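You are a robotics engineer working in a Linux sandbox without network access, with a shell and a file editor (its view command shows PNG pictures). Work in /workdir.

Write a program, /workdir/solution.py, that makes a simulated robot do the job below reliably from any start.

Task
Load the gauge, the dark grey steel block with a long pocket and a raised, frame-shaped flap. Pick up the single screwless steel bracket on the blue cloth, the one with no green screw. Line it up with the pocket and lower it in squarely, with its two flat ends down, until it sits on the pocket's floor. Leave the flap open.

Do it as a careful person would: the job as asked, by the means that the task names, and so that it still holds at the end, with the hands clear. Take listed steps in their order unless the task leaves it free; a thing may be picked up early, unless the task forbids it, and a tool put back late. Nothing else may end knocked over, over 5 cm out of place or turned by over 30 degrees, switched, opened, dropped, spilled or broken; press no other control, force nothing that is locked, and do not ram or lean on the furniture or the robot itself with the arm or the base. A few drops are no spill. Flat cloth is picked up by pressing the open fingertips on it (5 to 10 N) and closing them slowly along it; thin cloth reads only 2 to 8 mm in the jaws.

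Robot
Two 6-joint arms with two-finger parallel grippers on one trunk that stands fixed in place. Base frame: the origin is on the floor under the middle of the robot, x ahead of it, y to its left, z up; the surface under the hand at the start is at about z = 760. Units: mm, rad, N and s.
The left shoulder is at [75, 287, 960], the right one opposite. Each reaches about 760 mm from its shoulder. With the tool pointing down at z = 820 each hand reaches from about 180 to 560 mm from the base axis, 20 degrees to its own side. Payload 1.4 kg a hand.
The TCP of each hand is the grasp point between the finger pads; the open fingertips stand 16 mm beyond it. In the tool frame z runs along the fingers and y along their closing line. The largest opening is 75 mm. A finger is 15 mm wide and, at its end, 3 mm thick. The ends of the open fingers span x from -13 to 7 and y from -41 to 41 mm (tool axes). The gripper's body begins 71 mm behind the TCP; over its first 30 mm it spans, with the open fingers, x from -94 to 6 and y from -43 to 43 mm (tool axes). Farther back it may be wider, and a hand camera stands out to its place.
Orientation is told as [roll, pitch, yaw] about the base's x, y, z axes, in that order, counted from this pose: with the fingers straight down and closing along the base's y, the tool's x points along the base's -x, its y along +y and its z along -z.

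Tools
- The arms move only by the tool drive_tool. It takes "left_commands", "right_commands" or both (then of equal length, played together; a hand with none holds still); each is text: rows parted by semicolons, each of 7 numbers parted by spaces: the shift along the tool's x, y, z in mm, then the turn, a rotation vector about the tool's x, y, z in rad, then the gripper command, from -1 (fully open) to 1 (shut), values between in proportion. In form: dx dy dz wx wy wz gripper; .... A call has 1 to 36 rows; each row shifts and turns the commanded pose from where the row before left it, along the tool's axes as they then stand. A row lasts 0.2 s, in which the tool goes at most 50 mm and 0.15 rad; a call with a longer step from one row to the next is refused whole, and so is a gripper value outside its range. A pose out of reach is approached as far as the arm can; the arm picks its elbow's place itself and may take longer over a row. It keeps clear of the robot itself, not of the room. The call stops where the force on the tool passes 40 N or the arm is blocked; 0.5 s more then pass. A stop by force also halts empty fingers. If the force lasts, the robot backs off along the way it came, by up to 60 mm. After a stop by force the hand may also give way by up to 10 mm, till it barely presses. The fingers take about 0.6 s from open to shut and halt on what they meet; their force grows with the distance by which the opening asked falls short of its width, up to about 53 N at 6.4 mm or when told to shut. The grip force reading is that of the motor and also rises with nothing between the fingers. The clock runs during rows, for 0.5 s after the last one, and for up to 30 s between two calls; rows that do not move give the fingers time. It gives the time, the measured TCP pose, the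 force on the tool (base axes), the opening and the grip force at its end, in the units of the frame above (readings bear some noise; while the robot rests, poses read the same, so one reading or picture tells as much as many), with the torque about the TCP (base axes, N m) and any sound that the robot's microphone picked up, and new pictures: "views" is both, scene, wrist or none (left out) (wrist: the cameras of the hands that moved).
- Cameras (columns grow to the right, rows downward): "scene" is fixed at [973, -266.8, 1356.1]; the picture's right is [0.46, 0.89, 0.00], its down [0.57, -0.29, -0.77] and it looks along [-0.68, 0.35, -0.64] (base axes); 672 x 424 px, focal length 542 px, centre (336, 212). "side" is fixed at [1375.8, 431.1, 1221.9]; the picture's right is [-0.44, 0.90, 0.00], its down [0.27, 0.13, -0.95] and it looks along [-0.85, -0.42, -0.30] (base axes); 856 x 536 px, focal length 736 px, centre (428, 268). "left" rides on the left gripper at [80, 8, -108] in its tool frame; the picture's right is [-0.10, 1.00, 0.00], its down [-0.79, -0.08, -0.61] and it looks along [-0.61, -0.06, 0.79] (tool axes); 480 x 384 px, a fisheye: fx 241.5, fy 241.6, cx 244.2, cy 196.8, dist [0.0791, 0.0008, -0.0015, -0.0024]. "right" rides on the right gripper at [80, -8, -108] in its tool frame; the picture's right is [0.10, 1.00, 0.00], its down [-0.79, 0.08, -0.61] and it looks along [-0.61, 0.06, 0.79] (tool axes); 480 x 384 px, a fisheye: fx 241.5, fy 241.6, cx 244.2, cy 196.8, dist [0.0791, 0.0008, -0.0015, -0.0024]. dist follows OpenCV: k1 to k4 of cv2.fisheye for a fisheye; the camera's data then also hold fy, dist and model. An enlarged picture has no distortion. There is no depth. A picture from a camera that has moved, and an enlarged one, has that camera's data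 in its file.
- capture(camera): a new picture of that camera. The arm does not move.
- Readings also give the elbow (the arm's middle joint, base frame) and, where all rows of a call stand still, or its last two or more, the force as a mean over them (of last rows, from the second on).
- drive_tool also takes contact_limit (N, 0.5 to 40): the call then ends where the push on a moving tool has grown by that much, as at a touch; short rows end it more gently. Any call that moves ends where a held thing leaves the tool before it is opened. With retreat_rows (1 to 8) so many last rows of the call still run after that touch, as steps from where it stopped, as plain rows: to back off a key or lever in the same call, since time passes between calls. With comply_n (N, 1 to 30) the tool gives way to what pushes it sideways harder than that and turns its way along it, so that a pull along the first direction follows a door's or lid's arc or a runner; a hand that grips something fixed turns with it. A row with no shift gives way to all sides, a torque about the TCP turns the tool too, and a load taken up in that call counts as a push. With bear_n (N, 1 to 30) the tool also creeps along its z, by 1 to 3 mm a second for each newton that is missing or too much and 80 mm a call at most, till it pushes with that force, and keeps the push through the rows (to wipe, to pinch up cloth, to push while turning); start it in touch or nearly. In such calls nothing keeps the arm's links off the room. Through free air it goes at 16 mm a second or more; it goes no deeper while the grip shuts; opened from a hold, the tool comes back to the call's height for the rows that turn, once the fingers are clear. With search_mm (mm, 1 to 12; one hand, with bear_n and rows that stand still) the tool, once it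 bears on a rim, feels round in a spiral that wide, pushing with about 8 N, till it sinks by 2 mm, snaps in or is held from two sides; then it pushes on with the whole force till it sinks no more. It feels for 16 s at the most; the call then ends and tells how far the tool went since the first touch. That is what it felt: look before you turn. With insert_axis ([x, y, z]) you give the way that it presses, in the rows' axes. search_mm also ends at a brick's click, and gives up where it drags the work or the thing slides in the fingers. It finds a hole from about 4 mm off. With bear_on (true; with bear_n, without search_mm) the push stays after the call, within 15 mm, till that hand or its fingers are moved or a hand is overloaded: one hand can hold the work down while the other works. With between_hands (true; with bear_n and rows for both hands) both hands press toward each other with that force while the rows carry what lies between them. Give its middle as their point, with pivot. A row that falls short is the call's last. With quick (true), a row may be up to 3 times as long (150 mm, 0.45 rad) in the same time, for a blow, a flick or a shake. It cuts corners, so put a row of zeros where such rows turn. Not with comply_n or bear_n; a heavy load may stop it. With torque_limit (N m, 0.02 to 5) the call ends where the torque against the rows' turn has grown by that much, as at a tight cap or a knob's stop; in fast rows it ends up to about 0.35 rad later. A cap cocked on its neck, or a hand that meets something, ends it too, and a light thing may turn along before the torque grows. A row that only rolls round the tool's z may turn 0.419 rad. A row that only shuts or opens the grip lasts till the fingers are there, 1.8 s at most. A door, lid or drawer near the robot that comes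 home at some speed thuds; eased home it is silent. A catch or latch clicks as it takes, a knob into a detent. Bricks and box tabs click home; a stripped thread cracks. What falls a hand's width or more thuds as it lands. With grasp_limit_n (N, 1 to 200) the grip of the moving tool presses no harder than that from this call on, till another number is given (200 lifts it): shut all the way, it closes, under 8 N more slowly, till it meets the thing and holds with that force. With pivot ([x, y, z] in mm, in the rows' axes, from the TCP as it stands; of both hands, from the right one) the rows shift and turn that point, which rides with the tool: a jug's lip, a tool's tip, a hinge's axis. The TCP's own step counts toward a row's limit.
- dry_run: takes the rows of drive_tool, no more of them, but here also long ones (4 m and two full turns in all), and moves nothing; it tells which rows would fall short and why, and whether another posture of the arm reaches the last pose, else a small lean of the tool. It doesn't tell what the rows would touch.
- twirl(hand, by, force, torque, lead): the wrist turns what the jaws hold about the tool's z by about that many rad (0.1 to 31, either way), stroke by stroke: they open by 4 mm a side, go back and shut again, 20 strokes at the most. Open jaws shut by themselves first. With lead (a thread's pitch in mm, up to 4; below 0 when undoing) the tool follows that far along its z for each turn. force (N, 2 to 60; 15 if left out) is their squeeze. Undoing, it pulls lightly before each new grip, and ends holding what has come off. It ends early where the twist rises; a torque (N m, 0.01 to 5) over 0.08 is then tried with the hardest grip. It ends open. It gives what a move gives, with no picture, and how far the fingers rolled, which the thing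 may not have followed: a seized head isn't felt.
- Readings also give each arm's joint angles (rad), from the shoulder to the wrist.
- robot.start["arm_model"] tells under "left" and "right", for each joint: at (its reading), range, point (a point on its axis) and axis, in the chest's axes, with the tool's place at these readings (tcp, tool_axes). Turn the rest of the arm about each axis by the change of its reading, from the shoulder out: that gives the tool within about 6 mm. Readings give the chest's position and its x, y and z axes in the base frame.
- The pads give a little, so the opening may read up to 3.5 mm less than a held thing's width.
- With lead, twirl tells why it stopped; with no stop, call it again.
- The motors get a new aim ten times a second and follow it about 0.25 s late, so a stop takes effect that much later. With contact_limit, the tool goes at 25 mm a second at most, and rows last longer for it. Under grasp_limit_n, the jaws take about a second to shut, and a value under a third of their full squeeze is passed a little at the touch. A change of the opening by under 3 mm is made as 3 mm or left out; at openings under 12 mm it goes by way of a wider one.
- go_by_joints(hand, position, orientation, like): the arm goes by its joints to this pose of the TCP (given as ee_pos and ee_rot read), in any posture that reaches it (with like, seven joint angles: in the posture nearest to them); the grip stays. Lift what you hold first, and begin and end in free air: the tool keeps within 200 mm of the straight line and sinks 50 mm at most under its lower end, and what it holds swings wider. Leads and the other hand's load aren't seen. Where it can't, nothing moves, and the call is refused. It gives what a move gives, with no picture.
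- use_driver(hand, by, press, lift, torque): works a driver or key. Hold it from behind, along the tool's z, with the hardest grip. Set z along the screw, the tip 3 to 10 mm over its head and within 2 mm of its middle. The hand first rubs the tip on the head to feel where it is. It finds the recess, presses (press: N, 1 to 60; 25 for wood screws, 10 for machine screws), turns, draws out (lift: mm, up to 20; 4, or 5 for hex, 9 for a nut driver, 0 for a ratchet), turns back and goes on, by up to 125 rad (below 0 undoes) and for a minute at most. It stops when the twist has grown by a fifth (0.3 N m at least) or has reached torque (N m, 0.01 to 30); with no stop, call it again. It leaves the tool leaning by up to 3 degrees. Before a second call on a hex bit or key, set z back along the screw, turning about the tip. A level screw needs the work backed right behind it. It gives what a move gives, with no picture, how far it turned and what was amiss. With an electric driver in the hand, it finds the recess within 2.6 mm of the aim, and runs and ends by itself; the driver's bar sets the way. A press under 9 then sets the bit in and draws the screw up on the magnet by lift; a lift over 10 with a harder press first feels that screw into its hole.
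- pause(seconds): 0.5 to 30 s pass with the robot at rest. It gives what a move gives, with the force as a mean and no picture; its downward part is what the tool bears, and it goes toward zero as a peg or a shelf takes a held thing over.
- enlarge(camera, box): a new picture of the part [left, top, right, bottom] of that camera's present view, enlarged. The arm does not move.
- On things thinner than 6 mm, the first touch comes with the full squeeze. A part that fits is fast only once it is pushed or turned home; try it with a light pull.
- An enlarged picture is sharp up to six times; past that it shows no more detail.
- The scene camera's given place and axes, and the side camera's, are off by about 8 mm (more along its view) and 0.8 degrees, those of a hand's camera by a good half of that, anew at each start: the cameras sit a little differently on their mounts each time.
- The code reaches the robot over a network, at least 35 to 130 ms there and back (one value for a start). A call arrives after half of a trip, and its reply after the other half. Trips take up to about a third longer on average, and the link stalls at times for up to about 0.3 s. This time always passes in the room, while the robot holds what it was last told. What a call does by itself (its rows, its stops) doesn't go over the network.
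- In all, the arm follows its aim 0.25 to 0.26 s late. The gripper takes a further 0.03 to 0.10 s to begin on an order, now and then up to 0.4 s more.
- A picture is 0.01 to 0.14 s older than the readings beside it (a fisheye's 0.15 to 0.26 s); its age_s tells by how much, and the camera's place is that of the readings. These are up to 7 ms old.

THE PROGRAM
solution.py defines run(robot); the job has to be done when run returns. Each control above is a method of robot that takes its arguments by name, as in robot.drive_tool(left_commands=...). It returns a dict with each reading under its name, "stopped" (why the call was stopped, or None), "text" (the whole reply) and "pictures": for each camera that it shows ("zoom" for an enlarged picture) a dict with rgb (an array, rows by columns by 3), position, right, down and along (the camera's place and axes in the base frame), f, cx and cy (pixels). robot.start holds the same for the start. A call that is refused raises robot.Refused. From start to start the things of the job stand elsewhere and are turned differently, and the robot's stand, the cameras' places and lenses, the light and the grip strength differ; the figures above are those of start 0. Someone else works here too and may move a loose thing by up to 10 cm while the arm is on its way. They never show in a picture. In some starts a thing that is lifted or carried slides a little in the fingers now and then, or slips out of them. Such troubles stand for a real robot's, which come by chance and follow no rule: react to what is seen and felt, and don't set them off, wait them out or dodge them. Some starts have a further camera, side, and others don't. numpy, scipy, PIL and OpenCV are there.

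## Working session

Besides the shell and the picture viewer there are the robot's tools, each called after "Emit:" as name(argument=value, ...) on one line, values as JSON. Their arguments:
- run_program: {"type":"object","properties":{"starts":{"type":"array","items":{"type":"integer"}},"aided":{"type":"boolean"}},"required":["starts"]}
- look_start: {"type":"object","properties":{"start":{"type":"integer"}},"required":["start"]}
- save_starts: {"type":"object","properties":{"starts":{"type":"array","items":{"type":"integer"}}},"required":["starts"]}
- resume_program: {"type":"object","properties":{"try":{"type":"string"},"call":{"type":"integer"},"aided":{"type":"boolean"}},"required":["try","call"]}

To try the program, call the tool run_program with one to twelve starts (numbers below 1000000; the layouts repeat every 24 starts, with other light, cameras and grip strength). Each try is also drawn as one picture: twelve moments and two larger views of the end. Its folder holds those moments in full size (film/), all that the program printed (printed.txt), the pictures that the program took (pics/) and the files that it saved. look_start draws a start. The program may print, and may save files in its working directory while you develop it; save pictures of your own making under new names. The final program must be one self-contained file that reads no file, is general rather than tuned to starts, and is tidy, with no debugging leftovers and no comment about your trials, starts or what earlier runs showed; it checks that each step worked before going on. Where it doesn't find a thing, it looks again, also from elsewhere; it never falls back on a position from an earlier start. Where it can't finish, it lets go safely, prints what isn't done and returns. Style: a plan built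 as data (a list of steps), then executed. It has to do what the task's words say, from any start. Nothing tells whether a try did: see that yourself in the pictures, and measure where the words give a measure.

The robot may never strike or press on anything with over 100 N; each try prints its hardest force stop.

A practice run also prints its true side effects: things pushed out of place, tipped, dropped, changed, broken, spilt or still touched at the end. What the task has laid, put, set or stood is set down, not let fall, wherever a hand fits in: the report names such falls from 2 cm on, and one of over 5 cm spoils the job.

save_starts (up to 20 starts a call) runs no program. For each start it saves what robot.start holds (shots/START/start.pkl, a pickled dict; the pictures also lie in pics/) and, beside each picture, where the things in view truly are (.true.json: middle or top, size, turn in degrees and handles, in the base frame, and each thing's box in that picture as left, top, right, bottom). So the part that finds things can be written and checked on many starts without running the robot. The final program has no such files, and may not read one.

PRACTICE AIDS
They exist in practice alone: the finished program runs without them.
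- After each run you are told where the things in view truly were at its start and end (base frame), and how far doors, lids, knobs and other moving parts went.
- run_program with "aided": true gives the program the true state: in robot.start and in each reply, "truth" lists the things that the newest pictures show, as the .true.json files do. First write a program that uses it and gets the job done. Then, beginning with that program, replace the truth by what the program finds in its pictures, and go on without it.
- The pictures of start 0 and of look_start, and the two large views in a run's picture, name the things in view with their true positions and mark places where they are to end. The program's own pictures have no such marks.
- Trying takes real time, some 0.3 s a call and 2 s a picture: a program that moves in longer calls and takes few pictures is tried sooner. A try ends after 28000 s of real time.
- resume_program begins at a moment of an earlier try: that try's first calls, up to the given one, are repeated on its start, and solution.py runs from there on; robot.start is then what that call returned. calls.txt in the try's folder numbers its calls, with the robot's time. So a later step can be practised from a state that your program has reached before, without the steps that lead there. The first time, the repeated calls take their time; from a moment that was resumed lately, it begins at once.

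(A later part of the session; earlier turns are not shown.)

```bash
cd /workdir && cat parts/p3_track.py parts/p4_search.py
```

```text
# ----------------------------------------------------------------------------
# Fitting a model's edges to pictures
# ----------------------------------------------------------------------------

def blueness(rgb):
    return (rgb[..., 2] - rgb[..., 0]) / (rgb[..., 2] + rgb[..., 0] + 12.0)


class View:
    """One picture with its lens; place is where its camera is said to be."""

    def __init__(self, picture):
        self.lens = picture
        self.rgb = np.asarray(picture["rgb"], np.float32)
        self.size = np.array(self.rgb.shape[1::-1])
        u, _, vt = np.linalg.svd(np.c_[picture["right"], picture["down"], picture["along"]])
        self.place = pose(u @ vt, picture["position"])
        self._blurred = {}

    def project(self, points):
        """Pixel indices of points given in the camera's axes."""
        lens = self.lens
        if lens.get("dist") is None:
            flat = points[..., :2] / np.maximum(points[..., 2:], 1.0)
        else:
            radius = norm(points[..., :2], axis=-1, keepdims=True) + 1e-9
            angle = np.arctan2(radius, points[..., 2:])
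            bent = angle * np.polyval([*lens["dist"][::-1], 1.0], angle * angle)
            flat = points[..., :2] * (bent / radius)
        return flat * [lens["f"], lens.get("fy", lens["f"])] + [lens["cx"] - 0.5, lens["cy"] - 0.5]

    def shows(self, pixels, margin=0):
        return np.all((pixels >= margin) & (pixels <= self.size - 1 - margin), axis=-1)

    def blurred(self, sigma):
        sigma = max(0.5, round(2 * sigma) / 2)
        if sigma not in self._blurred:
            self._blurred[sigma] = cv2.GaussianBlur(self.rgb, (0, 0), sigma)
        return self._blurred[sigma]


def sample(image, pixels):
    pixels = pixels.astype(np.float32)
    return cv2.remap(image, pixels[..., 0], pixels[..., 1], cv2.INTER_LINEAR,
                     borderMode=cv2.BORDER_REPLICATE)


def hidden(points, blockers):
    """Which points (camera axes) lie behind one of the (solids, their frame) pairs."""
    result = np.zeros(len(points), bool)
    for solids, frame in blockers:
        back = inv(frame)
        eye, rays = back[:3, 3], points @ back[:3, :3].T
        for planes in solids:
            rate = rays @ planes[:, :3].T + 1e-12
            cut = -(planes[:, :3] @ eye + planes[:, 3]) / rate
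            enter = np.where(rate < 0, cut, 0).max(axis=1)
            leave = np.where(rate > 0, cut, 1).min(axis=1)
            result |= np.maximum(enter, 0) < np.minimum(leave, 1)
    return result


def edge_points(model, frame):
    """The model's edge samples as seen from the camera: place, direction and outward side."""
    points = apply(frame, model.points)
    along = model.along @ frame[:3, :3].T
    out = unit(np.cross(along, points))
    out *= np.where(np.sum(out * (model.outward @ frame[:3, :3].T), axis=1) < 0, -1, 1)[:, None]
    return points + out * model.radius[:, None], along, out


def visible_edges(model, frame, blockers):
    points, _, out = edge_points(model, frame)
    own = [(model.solids, frame)]
    stretch = np.where(model.kind == OUTLINE, 3.0, 1 - 0.4 / norm(points, axis=1))[:, None]
    seen = ~hidden((points + 0.5 * out) * stretch, own)
    seen &= ~hidden((points + 1.2 * out) * stretch, own) | (model.kind != OUTLINE)
    facing = -unit(points) @ frame[:3, 2]
    seen &= facing > np.choose(model.kind.astype(int), (-1, 0.03, 0.4, 0.15))
    for side in (-1.6, 1.6):
        seen &= ~hidden(points + side * out, blockers)
    return seen


def match_edges(model, frame, view, seen, reach, on_cloth):
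    """Seeks each edge sample within reach (mm) across its edge.

    Gives the samples' numbers, the pixels found, the normals, pixels per mm, strengths, and
    how wide the sheet's cut face shows: either of its borders may be the edge that is found.
    """
    points, along, out = edge_points(model, frame)
    pixels = view.project(points)
    index = np.flatnonzero(seen & view.shows(pixels, 4) & (points[:, 2] > 15))
    if len(index) == 0:
        return None
    points, pixels = points[index], pixels[index]
    tangent = unit(view.project(points + 0.1 * along[index]) - pixels)
    normal = tangent[:, ::-1] * [1, -1]
    scale = np.sum((view.project(points + 0.1 * out[index]) - pixels) * normal, axis=1) * 10
    normal *= np.sign(scale)[:, None]
    scale = np.abs(scale)
    wall = np.maximum(-SHEET * out[index] @ frame[:3, 2], 0) * (model.kind[index] == FACE_EDGE)
    stride = max(0.6, (reach + wall.max()) * np.median(scale) / 12)
    steps = np.arange(-24, 25)
    image = view.blurred(0.7 * stride)
    line = pixels[:, None] + (steps * stride)[None, :, None] * normal[:, None]
    colours = sum(sample(image, line + side * stride * tangent[:, None]) for side in (-2, 0, 2)) / 3

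    def at(values, offset):
        return values[:, 11 + offset:38 + offset]

    grey, blue = colours.mean(axis=2), blueness(colours)
    wide = 2 if stride > 1 else 3
    response = norm(at(colours, 1) - at(colours, -1), axis=2) / np.sqrt(at(grey, 0) + 20) / 2
    if on_cloth:
        response *= np.clip((at(blue, wide) - at(blue, -wide) - 0.04) / 0.2, 0, 1)
    half = int(np.clip(round(0.7 * np.median(scale) / stride), 2, 11))
    soft = cv2.GaussianBlur(grey, (15, 1), half / 2.5)
    ridge = (at(soft, 0) - np.maximum(at(soft, half), at(soft, -half))) / (at(soft, 0) + 20)
    crest = (2 * at(soft, 0) - at(soft, half) - at(soft, -half)) / 40
    response = np.where((model.kind[index] == STROKE)[:, None], crest * (ridge > 0.03), response)

    peaks = (response[:, 1:-1] >= response[:, :-2]) & (response[:, 1:-1] > response[:, 2:])
    offsets = steps[12:37] * stride
    span = np.maximum(reach * scale, 2.0)[:, None]
    apart = np.minimum(np.abs(offsets), np.abs(offsets - (wall * scale)[:, None])) / span
    merit = np.sqrt(np.maximum(response[:, 1:-1], 0)) * peaks * np.exp(-apart ** 2)
    merit *= (apart <= 1.3) & (response[:, 1:-1] > 0.2)
    rows, best = np.arange(len(index)), merit.argmax(axis=1)
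    before, top, after = (response[rows, best + k] for k in range(3))
    fine = np.clip(0.5 * (after - before) / np.maximum(2 * top - before - after, 1e-6), -0.5, 0.5)
    found = pixels + (offsets[best] + fine * stride)[:, None] * normal
    strength = np.clip(top, 0, 1) * (merit[rows, best] > 0)
    return index, found, normal, scale, strength, wall


# A model's frame in camera axes, with the share and the count of its edge samples that were found.
Fit = namedtuple("Fit", "frame share count", defaults=(0.0, 0))


def best_of(*fits):
    return max(fits, key=lambda fit: fit.share * min(1.0, fit.count / 80))


def fit_model(model, guess, views, reaches, blockers=(), on_cloth=True, trust=(15.0, 0.15)):
    """Refines guess over pictures from one camera place, with ever shorter reaches (mm).

    trust says how far (mm, rad; one pair or six values in the model's axes) guess may be off.
    """
    sigmas = np.repeat(trust, 6 // len(trust))
    axes = np.kron(np.eye(2), guess[:3, :3])
    prior = axes @ np.diag(1 / sigmas ** 2) @ axes.T
    frame, result = guess, Fit(guess)
    for reach in reaches:
        seen = visible_edges(model, frame, blockers)
        points = edge_points(model, frame)[0]
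        parts = []
        for view in views:
            match = match_edges(model, frame, view, seen, reach, on_cloth)
            if match is None:
                continue
            index, found, normal, scale, strength, wall = match
            pixels = view.project(points[index])
            pull = np.stack([np.sum((view.project(points[index] + 0.01 * axis) - pixels) * normal, axis=1)
                             for axis in np.eye(3)], axis=1) / (0.01 * scale[:, None])
            parts.append((np.c_[pull, np.cross(points[index] - frame[:3, 3], pull)],
                          np.sum((found - pixels) * normal, axis=1) / scale, strength,
                          np.hypot(0.4 / scale, model.slack[index]), wall, model.family[index]))
        if not parts:
            return Fit(guess)
        slopes, found, strengths, noise, walls, family = map(np.concatenate, zip(*parts))
        step, drift = np.zeros(6), gap(guess, frame)
        for width in (0.6, 0.4, 0.25, 0.2, 0.15):
            coarse = width * reach > 0.2
            misses = found - walls * (0.5 if coarse else found - slopes @ step > walls / 2)
            tolerance = np.maximum(width * reach, 1.5 * noise + coarse * walls)
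            weights = strengths / (1 + ((misses - slopes @ step) / tolerance) ** 2) ** 2
            weights /= (2 * tolerance) ** 2
            firmness = slopes.T @ (slopes * weights[:, None]) + prior
            step = np.linalg.solve(firmness, slopes.T @ (weights * misses) - prior @ drift)
        frame = nudged(frame, step)
        left = found - slopes @ step
        good = (np.minimum(np.abs(left), np.abs(left - walls)) < 2.5 * noise) & (strengths > 0)
        votes = np.minimum(1.0, 50 / np.bincount(family)[family])
        result = Fit(frame, np.average(good, weights=votes), int(good.sum()))
    return result


# ----------------------------------------------------------------------------
# Searching the cloth for a shape
# ----------------------------------------------------------------------------

WORK_AREA = ((230.0, 830.0), (-480.0, 420.0))


def table_map(view, camera, xs, ys):
    """Per point of the table: 0 where the picture shows cloth, 1 where something else, 0.5 if unseen."""
    x, y = np.meshgrid(xs, ys)
    points = apply(inv(camera), np.stack([x, y, np.full_like(x, TABLE_Z)], axis=-1))
    pixels = view.project(points)
    blue = blueness(view.blurred(0.5))
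    cloth = np.median(blue[blue > 0.25]) if np.any(blue > 0.25) else 0.5
    other = np.clip((0.7 - blue / cloth) / 0.35, 0, 1).astype(np.float32)
    seen = view.shows(pixels) & (points[..., 2] > 10)
    return np.where(seen, sample(other, np.clip(pixels, -9, 9999)), 0.5).astype(np.float32)


def silhouette_kernel(model, frame, eye, cell):
    """Weights that reward other colours inside the model's shadow from eye, and cloth around it."""
    shadows = []
    for body in model.bodies:
        rays = apply(frame, body) - eye
        reach = (TABLE_Z - eye[2]) / np.minimum(rays[:, 2:], -1.0)
        shadows.append(np.clip((eye + rays * reach - frame[:3, 3])[:, :2], -190, 190) / cell)
    rim = int(round(5 / cell))
    half = int(np.abs(np.vstack(shadows)).max()) + rim + 2
    inside = np.zeros((2 * half + 1,) * 2, np.uint8)
    for shadow in shadows:
        cv2.fillConvexPoly(inside, cv2.convexHull(np.round(shadow + half).astype(np.int32)), 1)
    ring = cv2.dilate(inside, np.ones((2 * rim + 1,) * 2, np.uint8)) - inside
    return (inside / inside.sum() - ring / max(ring.sum(), 1)).astype(np.float32), half


def search(model, view, camera, area, count, tile=150.0):
    """The likeliest frames for the model standing on the cloth."""
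    cell = 2.5 if model is GAUGE else 1.5
    border = int(200 / cell) + 4
    xs, ys = (np.arange(-border, (high - low) / cell + border) * cell + low for low, high in area)
    table = table_map(view, camera, xs, ys)
    side, hits = int(tile / cell), []
    for i, j in product(range(border, len(xs) - border, side), range(border, len(ys) - border, side)):
        i_end, j_end = min(i + side, len(xs) - border), min(j + side, len(ys) - border)
        nearby = table[j - 20:j_end + 20, i - 20:i_end + 20]
        if (nearby > 0.6).sum() < 20 or (nearby < 0.4).sum() < 20:
            continue
        middle = shift(xs[(i + i_end) // 2], ys[(j + j_end) // 2], TABLE_Z)
        for yaw in np.arange(0, 360, 6) * DEG:
            kernel, half = silhouette_kernel(model, middle @ turn(z=yaw) @ model.rest, camera[:3, 3], cell)
            patch = table[j - half:j_end + half, i - half:i_end + half]
            _, score, _, (u, v) = cv2.minMaxLoc(cv2.matchTemplate(patch, kernel, cv2.TM_CCORR))
            hits.append((score, xs[i + u], ys[j + v], yaw))
    best = []
    for score, x, y, yaw in sorted(hits, reverse=True):
        if score < 0.3 or len(best) == count:
            break
        if all(np.hypot(x - x1, y - y1) > 25 or abs(wrapped(yaw - yaw1)) > 0.5 for _, x1, y1, yaw1 in best):
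            best.append((score, x, y, yaw))
    return [shift(x, y, TABLE_Z) @ turn(z=yaw) @ model.rest for _, x, y, yaw in best]
```

```bash
cd /workdir && cat parts/p5_kin.py parts/p6_hand.py
```

```text
# ----------------------------------------------------------------------------
# Reach and clearance
# ----------------------------------------------------------------------------

DOWN = pose(np.diag([-1.0, 1.0, -1.0]))
SHOULDER = 1    # the joint that lifts the arm


class Arm:
    """An arm's kinematics, for many poses at once."""

    def __init__(self, reading, side):
        model = reading["arm_model"][side]
        chest = pose(np.transpose(reading["chest axes"]), reading["chest position"])
        real = norm(model["axis"], axis=1) > 0.5
        self.at = np.array(model["at"])[real]
        self.limits = np.array(model["range"])[real]
        self.points = apply(chest, model["point"])[real]
        self.axes = unit(np.array(model["axis"])[real] @ chest[:3, :3].T)
        self.tool = chest @ pose(np.transpose(model["tool_axes"]), model["tcp"])

    def forward(self, angles):
        """Tool frames, and each joint's point and axis."""
        frames = np.tile(np.eye(4), (len(angles), 1, 1))
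        points, axes = [], []
        for point, axis, change in zip(self.points, self.axes, (angles - self.at).T):
            points.append(frames[:, :3, :3] @ point + frames[:, :3, 3])
            axes.append(frames[:, :3, :3] @ axis)
            joint = np.tile(np.eye(4), (len(angles), 1, 1))
            joint[:, :3, :3] = Rotation.from_rotvec(change[:, None] * axis).as_matrix()
            joint[:, :3, 3] = point - joint[:, :3, :3] @ point
            frames = frames @ joint
        return frames @ self.tool, np.stack(points, 1), np.stack(axes, 1)

    def solve(self, goals):
        """Joint angles for the tool frames, and whether these are met."""
        goals = np.reshape(goals, (-1, 4, 4))
        angles = np.tile(self.at, (len(goals), 1))
        for _ in range(16):
            tools, points, axes = self.forward(angles)
            twist = Rotation.from_matrix(goals[:, :3, :3] @ tools[:, :3, :3].transpose(0, 2, 1))
            miss = np.c_[(goals[:, :3, 3] - tools[:, :3, 3]) / 300, twist.as_rotvec()]
            rates = np.concatenate([np.cross(axes, tools[:, None, :3, 3] - points) / 300, axes], axis=2)
            damped = rates @ rates.transpose(0, 2, 1) + 1e-3 * np.eye(6)
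            step = np.linalg.solve(damped, rates @ miss[..., None])[..., 0]
            angles = angles + step / np.maximum(1, norm(step, axis=1, keepdims=True) / 0.5)
            angles = np.clip(angles, *(self.limits + [-0.3, 0.3]).T)
        return angles, norm(miss, axis=1) < 1e-3

    def ease(self, goals):
        """How far (rad) each tool frame is from a joint's limit or a stretched elbow."""
        angles, met = self.solve(goals)
        points = self.forward(angles)[1]
        bones = norm(points[:, 2] - points[:, 1], axis=1) + norm(points[:, 3] - points[:, 2], axis=1)
        spare = (bones - norm(points[:, 3] - points[:, 1], axis=1)) / 220
        room = np.minimum(angles - self.limits[:, 0], self.limits[:, 1] - angles).min(axis=1)
        return np.where(met, np.minimum(room, spare), -1.0)


WRIST_BODIES = [box((-15, 100), (-22, 22), (-134, -102)), box((-84, -4), (-40, 40), (-270, -101))]
WRIST_SOLIDS = [solid(body) for body in WRIST_BODIES]
GAUGE_SKIN = np.vstack([GAUGE.points[GAUGE.kind == OUTLINE][::4], GAUGE.corners,
                        apply(FLAP, box(range(-40, 41, 10), (0,), range(10, 61, 10))),
                        box(range(-60, 61, 15), (-25, -18.3, 18.3), (0,))])
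FLAP_SKIN = GAUGE_SKIN[GAUGE_SKIN[:, 2] > 10]


def distance(frames, solids, points):
    """The least distance (at the safe side) from the points to solids that ride with each frame."""
    frames = np.reshape(frames, (-1, 4, 4))
    local = ((points - frames[:, None, :3, 3]) @ frames[:, :3, :3]).astype(np.float32)
    least = np.full(len(frames), np.inf)
    for planes in solids:
        planes = planes.astype(np.float32)
        outside = reduce(np.maximum, (local @ plane[:3] + plane[3] for plane in planes))
        least = np.minimum(least, outside.min(axis=1))
    return least


def clearance(tools, opening, gauge, skin=GAUGE_SKIN):
    """The gap between the hand and the gauge with its flap."""
    return distance(tools, hand_model(round(opening)).solids + WRIST_SOLIDS, apply(gauge, skin))


def camera_height(tools):
    """How far the hand's camera stays over the table."""
    return (tools[:, 2, :3] @ WRIST_BODIES[0].T).min(axis=1) + tools[:, 2, 3] - TABLE_Z


def as_vector(tool):
    """A tool frame as the robot tells it: x, y, z, roll, pitch, yaw."""
    return np.r_[tool[:3, 3], Rotation.from_matrix((tool @ DOWN)[:3, :3]).as_euler("xyz")]


def as_tool(vector):
    return pose(Rotation.from_euler("xyz", vector[3:]).as_matrix(), vector[:3]) @ DOWN


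def trace(start, vias, goal, pitch=20.0):
    """Tool frames along straight legs through the via points, turning evenly on the way."""
    start, goal = as_vector(start), as_vector(goal)
    places = np.array([start[:3], *vias, goal[:3]])
    across = np.r_[0, np.cumsum(norm(np.diff(places[:, :2], axis=0), axis=1) + 0.01)]
    knots = np.c_[places, start[3:] + np.outer(across / across[-1], goal[3:] - start[3:])]
    vectors = []
    for first, last in zip(knots, knots[1:]):
        count = 1 + int(max(norm((last - first)[:3]), 200 * norm((last - first)[3:])) / pitch)
        vectors += list(np.linspace(first, last, count + 1)[1:])
    return np.array([as_tool(vector) for vector in vectors])


def route(hand, goal, gauge):
    """A way for the hand to goal that keeps off the flap; a load goes round it, low over the cloth."""
    start = hand.tool()
    ends = np.array([start[:3, 3], goal[:3, 3]])
    level, top = ends[:, 2].max(), max(ends[:, 2].max(), TABLE_Z + 160)

    def room(tools):
        gaps = clearance(tools, max(hand.opening, hand.value("gripper_width")), gauge, FLAP_SKIN)
        if hand.load is not None:
            gaps = np.minimum(gaps, distance(tools @ hand.load, BRACKET.solids, apply(gauge, FLAP_SKIN)))
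        return gaps

    def beside(radius, angle):
        return np.r_[apply(gauge, [radius * np.cos(angle), 30 + radius * np.sin(angle), 0])[:2], level]

    ways = [[]]
    if hand.load is not None:
        for radius, angle in product((120, 160, 210, 260), np.arange(0, 360, 20) * DEG):
            ways.append([beside(radius, angle)])
            ways += [[beside(radius, angle + part * arc) for part in (0, 0.5, 1)] for arc in (-2.1, -1.0, 1.0, 2.1)]
        ways.sort(key=lambda vias: norm(np.diff([ends[0], *vias, ends[1]], axis=0), axis=1).sum())
    for inward, middle in product((0, 0.2, 0.4), ([], [hand.home])):
        first, last = ends[:, :2] + inward * (hand.home - ends[:, :2])
        ways.append([np.r_[place, top] for place in (first, *middle, last)])

    end_room = room(np.array([start, goal]))
    least_ease = min(0.04, hand.ease([start, goal]).min() - 0.02)
    for slope, vias in product((0.15, 0.03), ways):
        tools = trace(start, vias, goal)
        away = norm(tools[:, None, :3, 3] - ends, axis=2)
        needed = np.minimum(30.0, (np.minimum(0.8 * end_room, end_room - 1) + slope * away).min(axis=1))
        if all(np.all(room(tools[::k]) > needed[::k]) and np.all(hand.ease(tools[::k]) > least_ease) for k in (5, 1)):
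            return tools
    return None


# ----------------------------------------------------------------------------
# Ways to hold the bracket
# ----------------------------------------------------------------------------

# frame is the tool's in the bracket's; seats tells whether the grip is steady enough for the pocket.
Grip = namedtuple("Grip", "frame opening width force cost seats")


def all_grips():
    """Across the bridge beside its tab, or lengthwise by the legs; leaning gives the arm more reach."""
    grips = []
    for yaw, lean in product((0, np.pi), range(0, 49, 4)):
        leaning = DOWN @ turn(y=-lean * DEG)
        for x, side, twist in product((-14, 25), (0, -6, 6, -13, 13), (0, -12, 12)):
            frame = shift(x, 0, BRIDGE_TOP - SHEET / 2) @ turn(z=yaw + twist * DEG) @ turn(side * DEG) @ leaning
            cost = abs(lean - 12) / 70 + (side / 11) ** 2 + abs(twist) / 15 + 0.8 * (x > 0)
            grips.append(Grip(frame @ shift(z=-8.5), 32.0, 2 * BRIDGE_HALF[1], 15 if abs(side) > 8 else 200, cost,
                              x < 0 and abs(side) < 8 and twist == 0))
        frame = turn(z=yaw + np.pi / 2) @ leaning
        tips = apply(frame, [[6, 0, 16], [-5.5, 0, 16]])
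        frame = shift(*-tips.mean(axis=0)[:2], 6 - tips[:, 2].min()) @ frame
        grips.append(Grip(frame, FULL_OPENING, 2 * BRIDGE_HALF[0], 200, 0.3 + abs(lean - 12) / 120, True))
    return grips


GRIPS = all_grips()


def loosened(grip):
    """The opening at which the fingers let go."""
    return min(FULL_OPENING, grip.width + 14)


# ----------------------------------------------------------------------------
# Cameras and hands
# ----------------------------------------------------------------------------

AROUND = sorted(product((-1, 0, 1), repeat=2), key=norm)


class Setback(Exception):
    """A step did not work; the job looks again and plans anew."""


def enlarged(robot, camera, whole, points, margin):
    """A list with a close view of the points (camera axes; margin in mm), empty if out of sight."""
    pixels = whole.project(points)
    pad = margin * whole.lens["f"] / norm(points.mean(axis=0))
    border = 0 if whole.lens.get("dist") is None else np.array([50, 15])
    low = np.maximum(pixels.min(axis=0) - pad, border).astype(int)
    high = np.minimum(pixels.max(axis=0) + pad, whole.size - border).astype(int)
    if min(high - low) < 16:
        return []
    return [View(robot.enlarge(camera=camera, box=[*low.tolist(), *high.tolist()])["pictures"]["zoom"])]


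def scattered_fit(model, guess, views, spread, blockers=(), on_cloth=True, trust=(15.0, 0.15)):
    """The best fit from guesses scattered by spread (mm) across the line of sight."""
    sight = unit(guess[:3, 3])
    across = unit(np.cross(sight, [0, 1, 0]))
    best = Fit(guess)
    for a, b in AROUND:
        start = shift(*spread * (a * across + b * np.cross(sight, across))) @ guess
        fit = fit_model(model, start, views, (1.2 * spread, spread), blockers, on_cloth, (trust[0], trust[1] / 10))
        best = best_of(best, fit_model(model, fit.frame, views, np.geomspace(spread, 1, 5), blockers, on_cloth, trust))
        if best.share > (0.75 if on_cloth else 0.9):
            break
    return best


def near_fits(model, guess, views, blockers, trust):
    """Yields fits for a thing whose place is known within some millimetres."""
    yield fit_model(model, guess, views, (3, 2.2), blockers, model is GAUGE, trust)
    for spread, on_cloth in ((2.0, False), (4.0, True), (4.0, False)):
        yield scattered_fit(model, guess, views, spread, blockers, on_cloth, trust)


def rough_fits(model, guess, views, blockers, camera, margin):
    """Yields fits for a thing on the cloth from guesses ever farther off, up to twice the margin."""
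    yield scattered_fit(model, guess, views, 4.0, blockers)
    for a, b in AROUND:
        start = guess @ shift(0.6 * margin * a, 0.6 * margin * b)
        fit = fit_model(model, start, views, (14, 10, 7, 5), blockers, trust=(20, 20, 5, 0.02, 0.02, 0.04))
        yield fit_model(model, fit.frame, views, (4, 3, 2), blockers)
    area = [(middle - 2 * margin, middle + 2 * margin) for middle in (camera @ guess)[:2, 3]]
    for frame in search(model, views[0], camera, area, 2):
        yield scattered_fit(model, inv(camera) @ frame, views, 5.0, blockers)


def polished(model, fit, views, blockers=(), trust=(15.0, 0.15)):
    """The fit made exact on all edges, whatever lies behind them."""
    return fit_model(model, fit.frame, views, (1.5, 1, 0.7, 0.5), blockers, False, trust)


def first_sound(model, fits, views, blockers):
    """The first of the fits that is sound once polished, or else the best."""
    best = Fit(np.eye(4))
    for fit in fits:
        best = best_of(polished(model, fit, views, blockers), best)
        if best.share > 0.85 and best.count > 80:
            break
    return best


def is_sound(model, fit):
    return fit.share > (0.86 if model is BRIDGE else 0.68) and fit.count > 110


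def either_way_round(model, fit, views, blockers):
    """The polished fit; the bracket's is turned by half a turn if its side tab agrees better."""
    yaws = (0,) if model is GAUGE else (0, np.pi)
    return best_of(*(polished(model, Fit(fit.frame @ turn(z=yaw)), views, blockers) for yaw in yaws))


def followed(last, views, blockers):
    """The bracket's fit, left in its last frame unless it plainly has moved."""
    still = fit_model(BRACKET, last, views, (0.5,), blockers, False, (0.01, 0.0002))
    moved = polished(BRACKET, still, views, blockers, (1.0, 0.02))
    if moved.share < 0.85:
        others = near_fits(BRACKET, last, views, blockers, (6.0, 0.15))
        moved = max(moved, first_sound(BRACKET, others, views, blockers), key=lambda fit: fit.share * fit.count)
    return moved if moved.share > still.share + 0.04 and moved.count > 0.9 * still.count else still


def levelled(camera, seen, model):
    """The frame of a thing that stands on the table, from the direction in which it is seen."""
    frame, eye = camera @ seen, camera[:3, 3]
    middle = 0.0 if model is GAUGE else BRIDGE_TOP
    ray = apply(frame, (0, 0, middle)) - eye
    x, y, _ = eye + ray * (TABLE_Z + model.rest[2, 3] + middle - eye[2]) / ray[2]
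    return shift(x, y, TABLE_Z) @ turn(z=yaw_of(frame)) @ model.rest


def has_green_screw(fit, view):
    outline = view.project(apply(fit.frame, box((-36, 36), (-16, 16), (0, 26))))
    inside = cv2.fillConvexPoly(np.zeros(view.rgb.shape[:2], np.uint8), cv2.convexHull(outline.astype(np.int32)), 1)
    red, green, blue = view.blurred(1.0)[inside > 0].T
    return np.mean(green > 1.2 * np.maximum(red, blue) + 8) > 0.004


class Hand:
    """One arm with its gripper and camera.

    The motors' readings miss the true pose by a bias that changes with the posture; every
    sighting of a thing on the table renews it, so poses near that thing are exact.
    """

    def __init__(self, robot, side):
        self.robot, self.side, self.reply = robot, side, robot.start
        self.arm = Arm(robot.start, side)
        self.home = self.arm.points[0, :2] + [370, 0]
        self.aim = self.read()
        self.opening = FULL_OPENING
        self.bias = np.zeros(6)
        self.whole = View(robot.start["pictures"].get(side) or robot.capture(camera=side)["pictures"][side])
        self.mount = inv(self.read()) @ self.whole.place
        self.calibrated = False
        self.play = np.outer((-1, 1), np.full(6, 0.008))    # the lags that friction alone can hold
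        self.grip = None
        self.load = None            # the held bracket's frame in the tool frame

    def value(self, name):
        return self.reply[f"{self.side}_{name}"]

    def read(self):
        return as_tool(np.r_[self.value("ee_pos"), self.value("ee_rot")])

    def tool(self):
        return nudged(self.read(), self.bias)

    def camera(self):
        return self.tool() @ self.mount

    def ease(self, tools):
        return self.arm.ease(nudged(tools, -self.bias))

    def within_reach(self, tool):
        """The tool frame, drawn in toward the arm's easiest place as far as need be."""
        way = self.home - tool[:2, 3]
        tools = [shift(*part * way) @ tool for part in (0, 0.1, 0.2, 0.3)]
        return tools[np.argmax(np.minimum(self.ease(tools), 0.08))]

    def drive(self, aims, speed=25.0, rest=1, **options):
        """Sends the commanded pose through the aims at speed (mm a row); a stop is a setback."""
        grip = 1 - 2 * self.opening / FULL_OPENING
        rows, ends, start = [], [], self.aim
        for aim in list(aims) + [aims[-1] if len(aims) else start] * rest:
            step = gap(start, aim)
            count = max(1, int(np.ceil(max(norm(step[:3]), 200 * norm(step[3:])) / speed)))
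            for _ in range(count):
                rows.append([*(step.reshape(2, 3) / count @ start[:3, :3]).ravel(), grip])
                start = nudged(start, step / count)
                ends.append(start)
        for first in range(0, len(rows), 36):
            text = "; ".join(" ".join(f"{x:.6f}" for x in row) for row in rows[first:first + 36])
            self.reply = self.robot.drive_tool(**{f"{self.side}_commands": text}, **options)
            self.aim = ends[min(first + 36, len(rows)) - 1]
            lag = gap(self.aim, self.read())
            if self.reply["stopped"] or norm(lag[:3]) > 45 or norm(lag[3:]) > 0.25:
                self.aim = self.read()
                raise Setback(f"the {self.side} hand stopped: {self.reply['stopped'] or 'it fell short'}")

    def move(self, goals, speed=25.0):
        """Goes through the true poses."""
        self.drive(nudged(goals, -self.bias), speed)

    def lags(self):
        """How far each joint trails its command."""
        commanded, measured = self.arm.solve([self.aim, self.read()])[0]
        return commanded - measured

    def feel_play(self):
        """Raises and lowers the arm a little to learn how far its shoulder trails either way."""
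        angles = self.arm.solve(self.aim)[0]
        for way, change in enumerate((-0.045, 0.045)):
            angles[0, SHOULDER] += change
            self.drive(self.arm.forward(angles)[0], 4.0)
            self.play[way, SHOULDER] = self.lags()[SHOULDER]

    def creep(self, step, wiggle=0.0):
        """A small step (see nudged), then a dying wiggle (rad) about the upright.

        The shoulder's play is taken up first, and a part of the strain beyond the joints' play
        is let off, so that the push stays light where the steps go against a wall.
        """
        (before, after), met = self.arm.solve([self.aim, nudged(self.aim, step)])
        if not met.all():
            raise Setback(f"the {self.side} hand is at the end of its reach")
        lags, change = self.lags(), (after - before)[SHOULDER]
        within_play = np.clip(lags, *self.play)
        trim = 0.3 * (within_play - lags)
        if abs(change) > 0.002:
            slack = self.play[int(change > 0), SHOULDER] - within_play[SHOULDER]
            trim[SHOULDER] += np.sign(slack) * max(0.0, 0.8 * abs(slack) - 0.003)
        aims = self.arm.forward(np.array([before, after]) + trim)[0]
        swings = [nudged(aims[1], [0, 0, 0, 0, 0, wiggle * part]) for part in (1, -1, 0.7, -0.5, 0) if wiggle]
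        self.drive([*aims, *swings], 2.5)

    def settle(self, goal, within=1.2):
        """Works off what the soft joints leave between the hand and a true pose."""
        for _ in range(8):
            miss = gap(self.tool(), goal)
            if norm(miss[:3]) < within and norm(miss[3:]) < within * 0.012:
                return
            self.drive([nudged(self.aim, 0.8 * miss)], 8.0)

    def set_opening(self, opening, **options):
        self.opening = opening
        self.drive([], rest=3, **options)

    def holds(self):
        return self.grip is not None and -4.5 < self.value("gripper_width") - self.grip.width < 2.5

    def hold(self):
        """The grip as it truly is."""
        return self.grip._replace(frame=inv(self.load))

    def release(self):
        """Takes the strain off the arm, so that it doesn't spring aside, and opens the fingers."""
        self.drive([self.read()], 4.0)
        opening, self.load, self.grip = loosened(self.grip), None, None
        self.set_opening(opening)

    def rise(self, height):
        tool = self.tool()
        goals = [shift(z=min(height, 50)) @ tool]
        if height > 50:
            goals.append(self.within_reach(shift(z=height) @ tool))
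        self.move(goals, 10.0)

    def blockers(self, with_load=True):
        back = inv(self.mount)
        result = [(hand_model(round(self.value("gripper_width"))).solids, back)]
        if with_load and self.load is not None:
            result.append((BRACKET.solids, back @ self.load))
        return result

    def close_view(self, frame, points, margin):
        return enlarged(self.robot, self.side, self.whole, apply(frame, points), margin)

    def calibrate(self):
        """Finds where the camera sits on its mount from the outlines of the open fingers."""
        fingers, trust = hand_model(FULL_OPENING), (8.0, 0.006)
        rough = scattered_fit(fingers, inv(self.mount), [self.whole], 5.0, on_cloth=False, trust=trust)
        guess = rough.frame if rough.share > 0.7 else inv(self.mount)
        views = []
        for side in (-1, 1):
            views += self.close_view(guess, box((-20, 6), (side * 37, side * 48), (-20, 16)), 8)
        fine = scattered_fit(fingers, guess, views, 2.0, on_cloth=False, trust=trust)
        self.calibrated = fine.share > 0.6
        self.mount = inv(fine.frame if self.calibrated else guess)

    def anchor(self, seen, model):
        """Renews the bias from a thing that stands on the table; gives that thing's frame."""
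        ground = self.mount @ seen @ inv(model.rest)
        sensed = self.read() @ ground
        axis = np.cross(sensed[:3, 2], [0, 0, 1])
        self.bias = np.r_[0, 0, 0, unit(axis) * tilt_of(sensed)]
        self.bias[2] = TABLE_Z - (self.tool() @ ground)[2, 3]
        return self.tool() @ ground @ model.rest

    def sight(self, expected, margin, *models):
        """The frame of a thing on the cloth within margin (mm) of where it is expected, or None."""
        camera, blockers = self.camera(), self.blockers()
        guess, corners = inv(camera) @ expected, models[0].corners
        views = self.close_view(guess, corners[corners[:, 2] < 50], margin)
        for model in models if views else ():
            fit = first_sound(model, rough_fits(model, guess, views, blockers, camera, margin), views, blockers)
            fit = either_way_round(model, fit, views, blockers)
            if is_sound(model, fit) and tilt_of(camera @ fit.frame) < 0.2:
                return levelled(camera, fit.frame, model) if model is BRIDGE else self.anchor(fit.frame, model)
        return None

    def between_jaws(self, expected):
        """The bracket's frame in the tool frame if it is seen near the expected one, else None."""
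        guess, blockers = inv(self.mount) @ expected, self.blockers(False)
        views = self.close_view(guess, BRACKET.corners, 12)
        for model, least in ((BRACKET, 0.72), (BRIDGE, 0.86)):
            fit = first_sound(model, near_fits(model, guess, views, blockers, (8.0, 0.2)), views, blockers)
            if fit.share > least and fit.count > 60:
                return self.mount @ fit.frame
        return None
```

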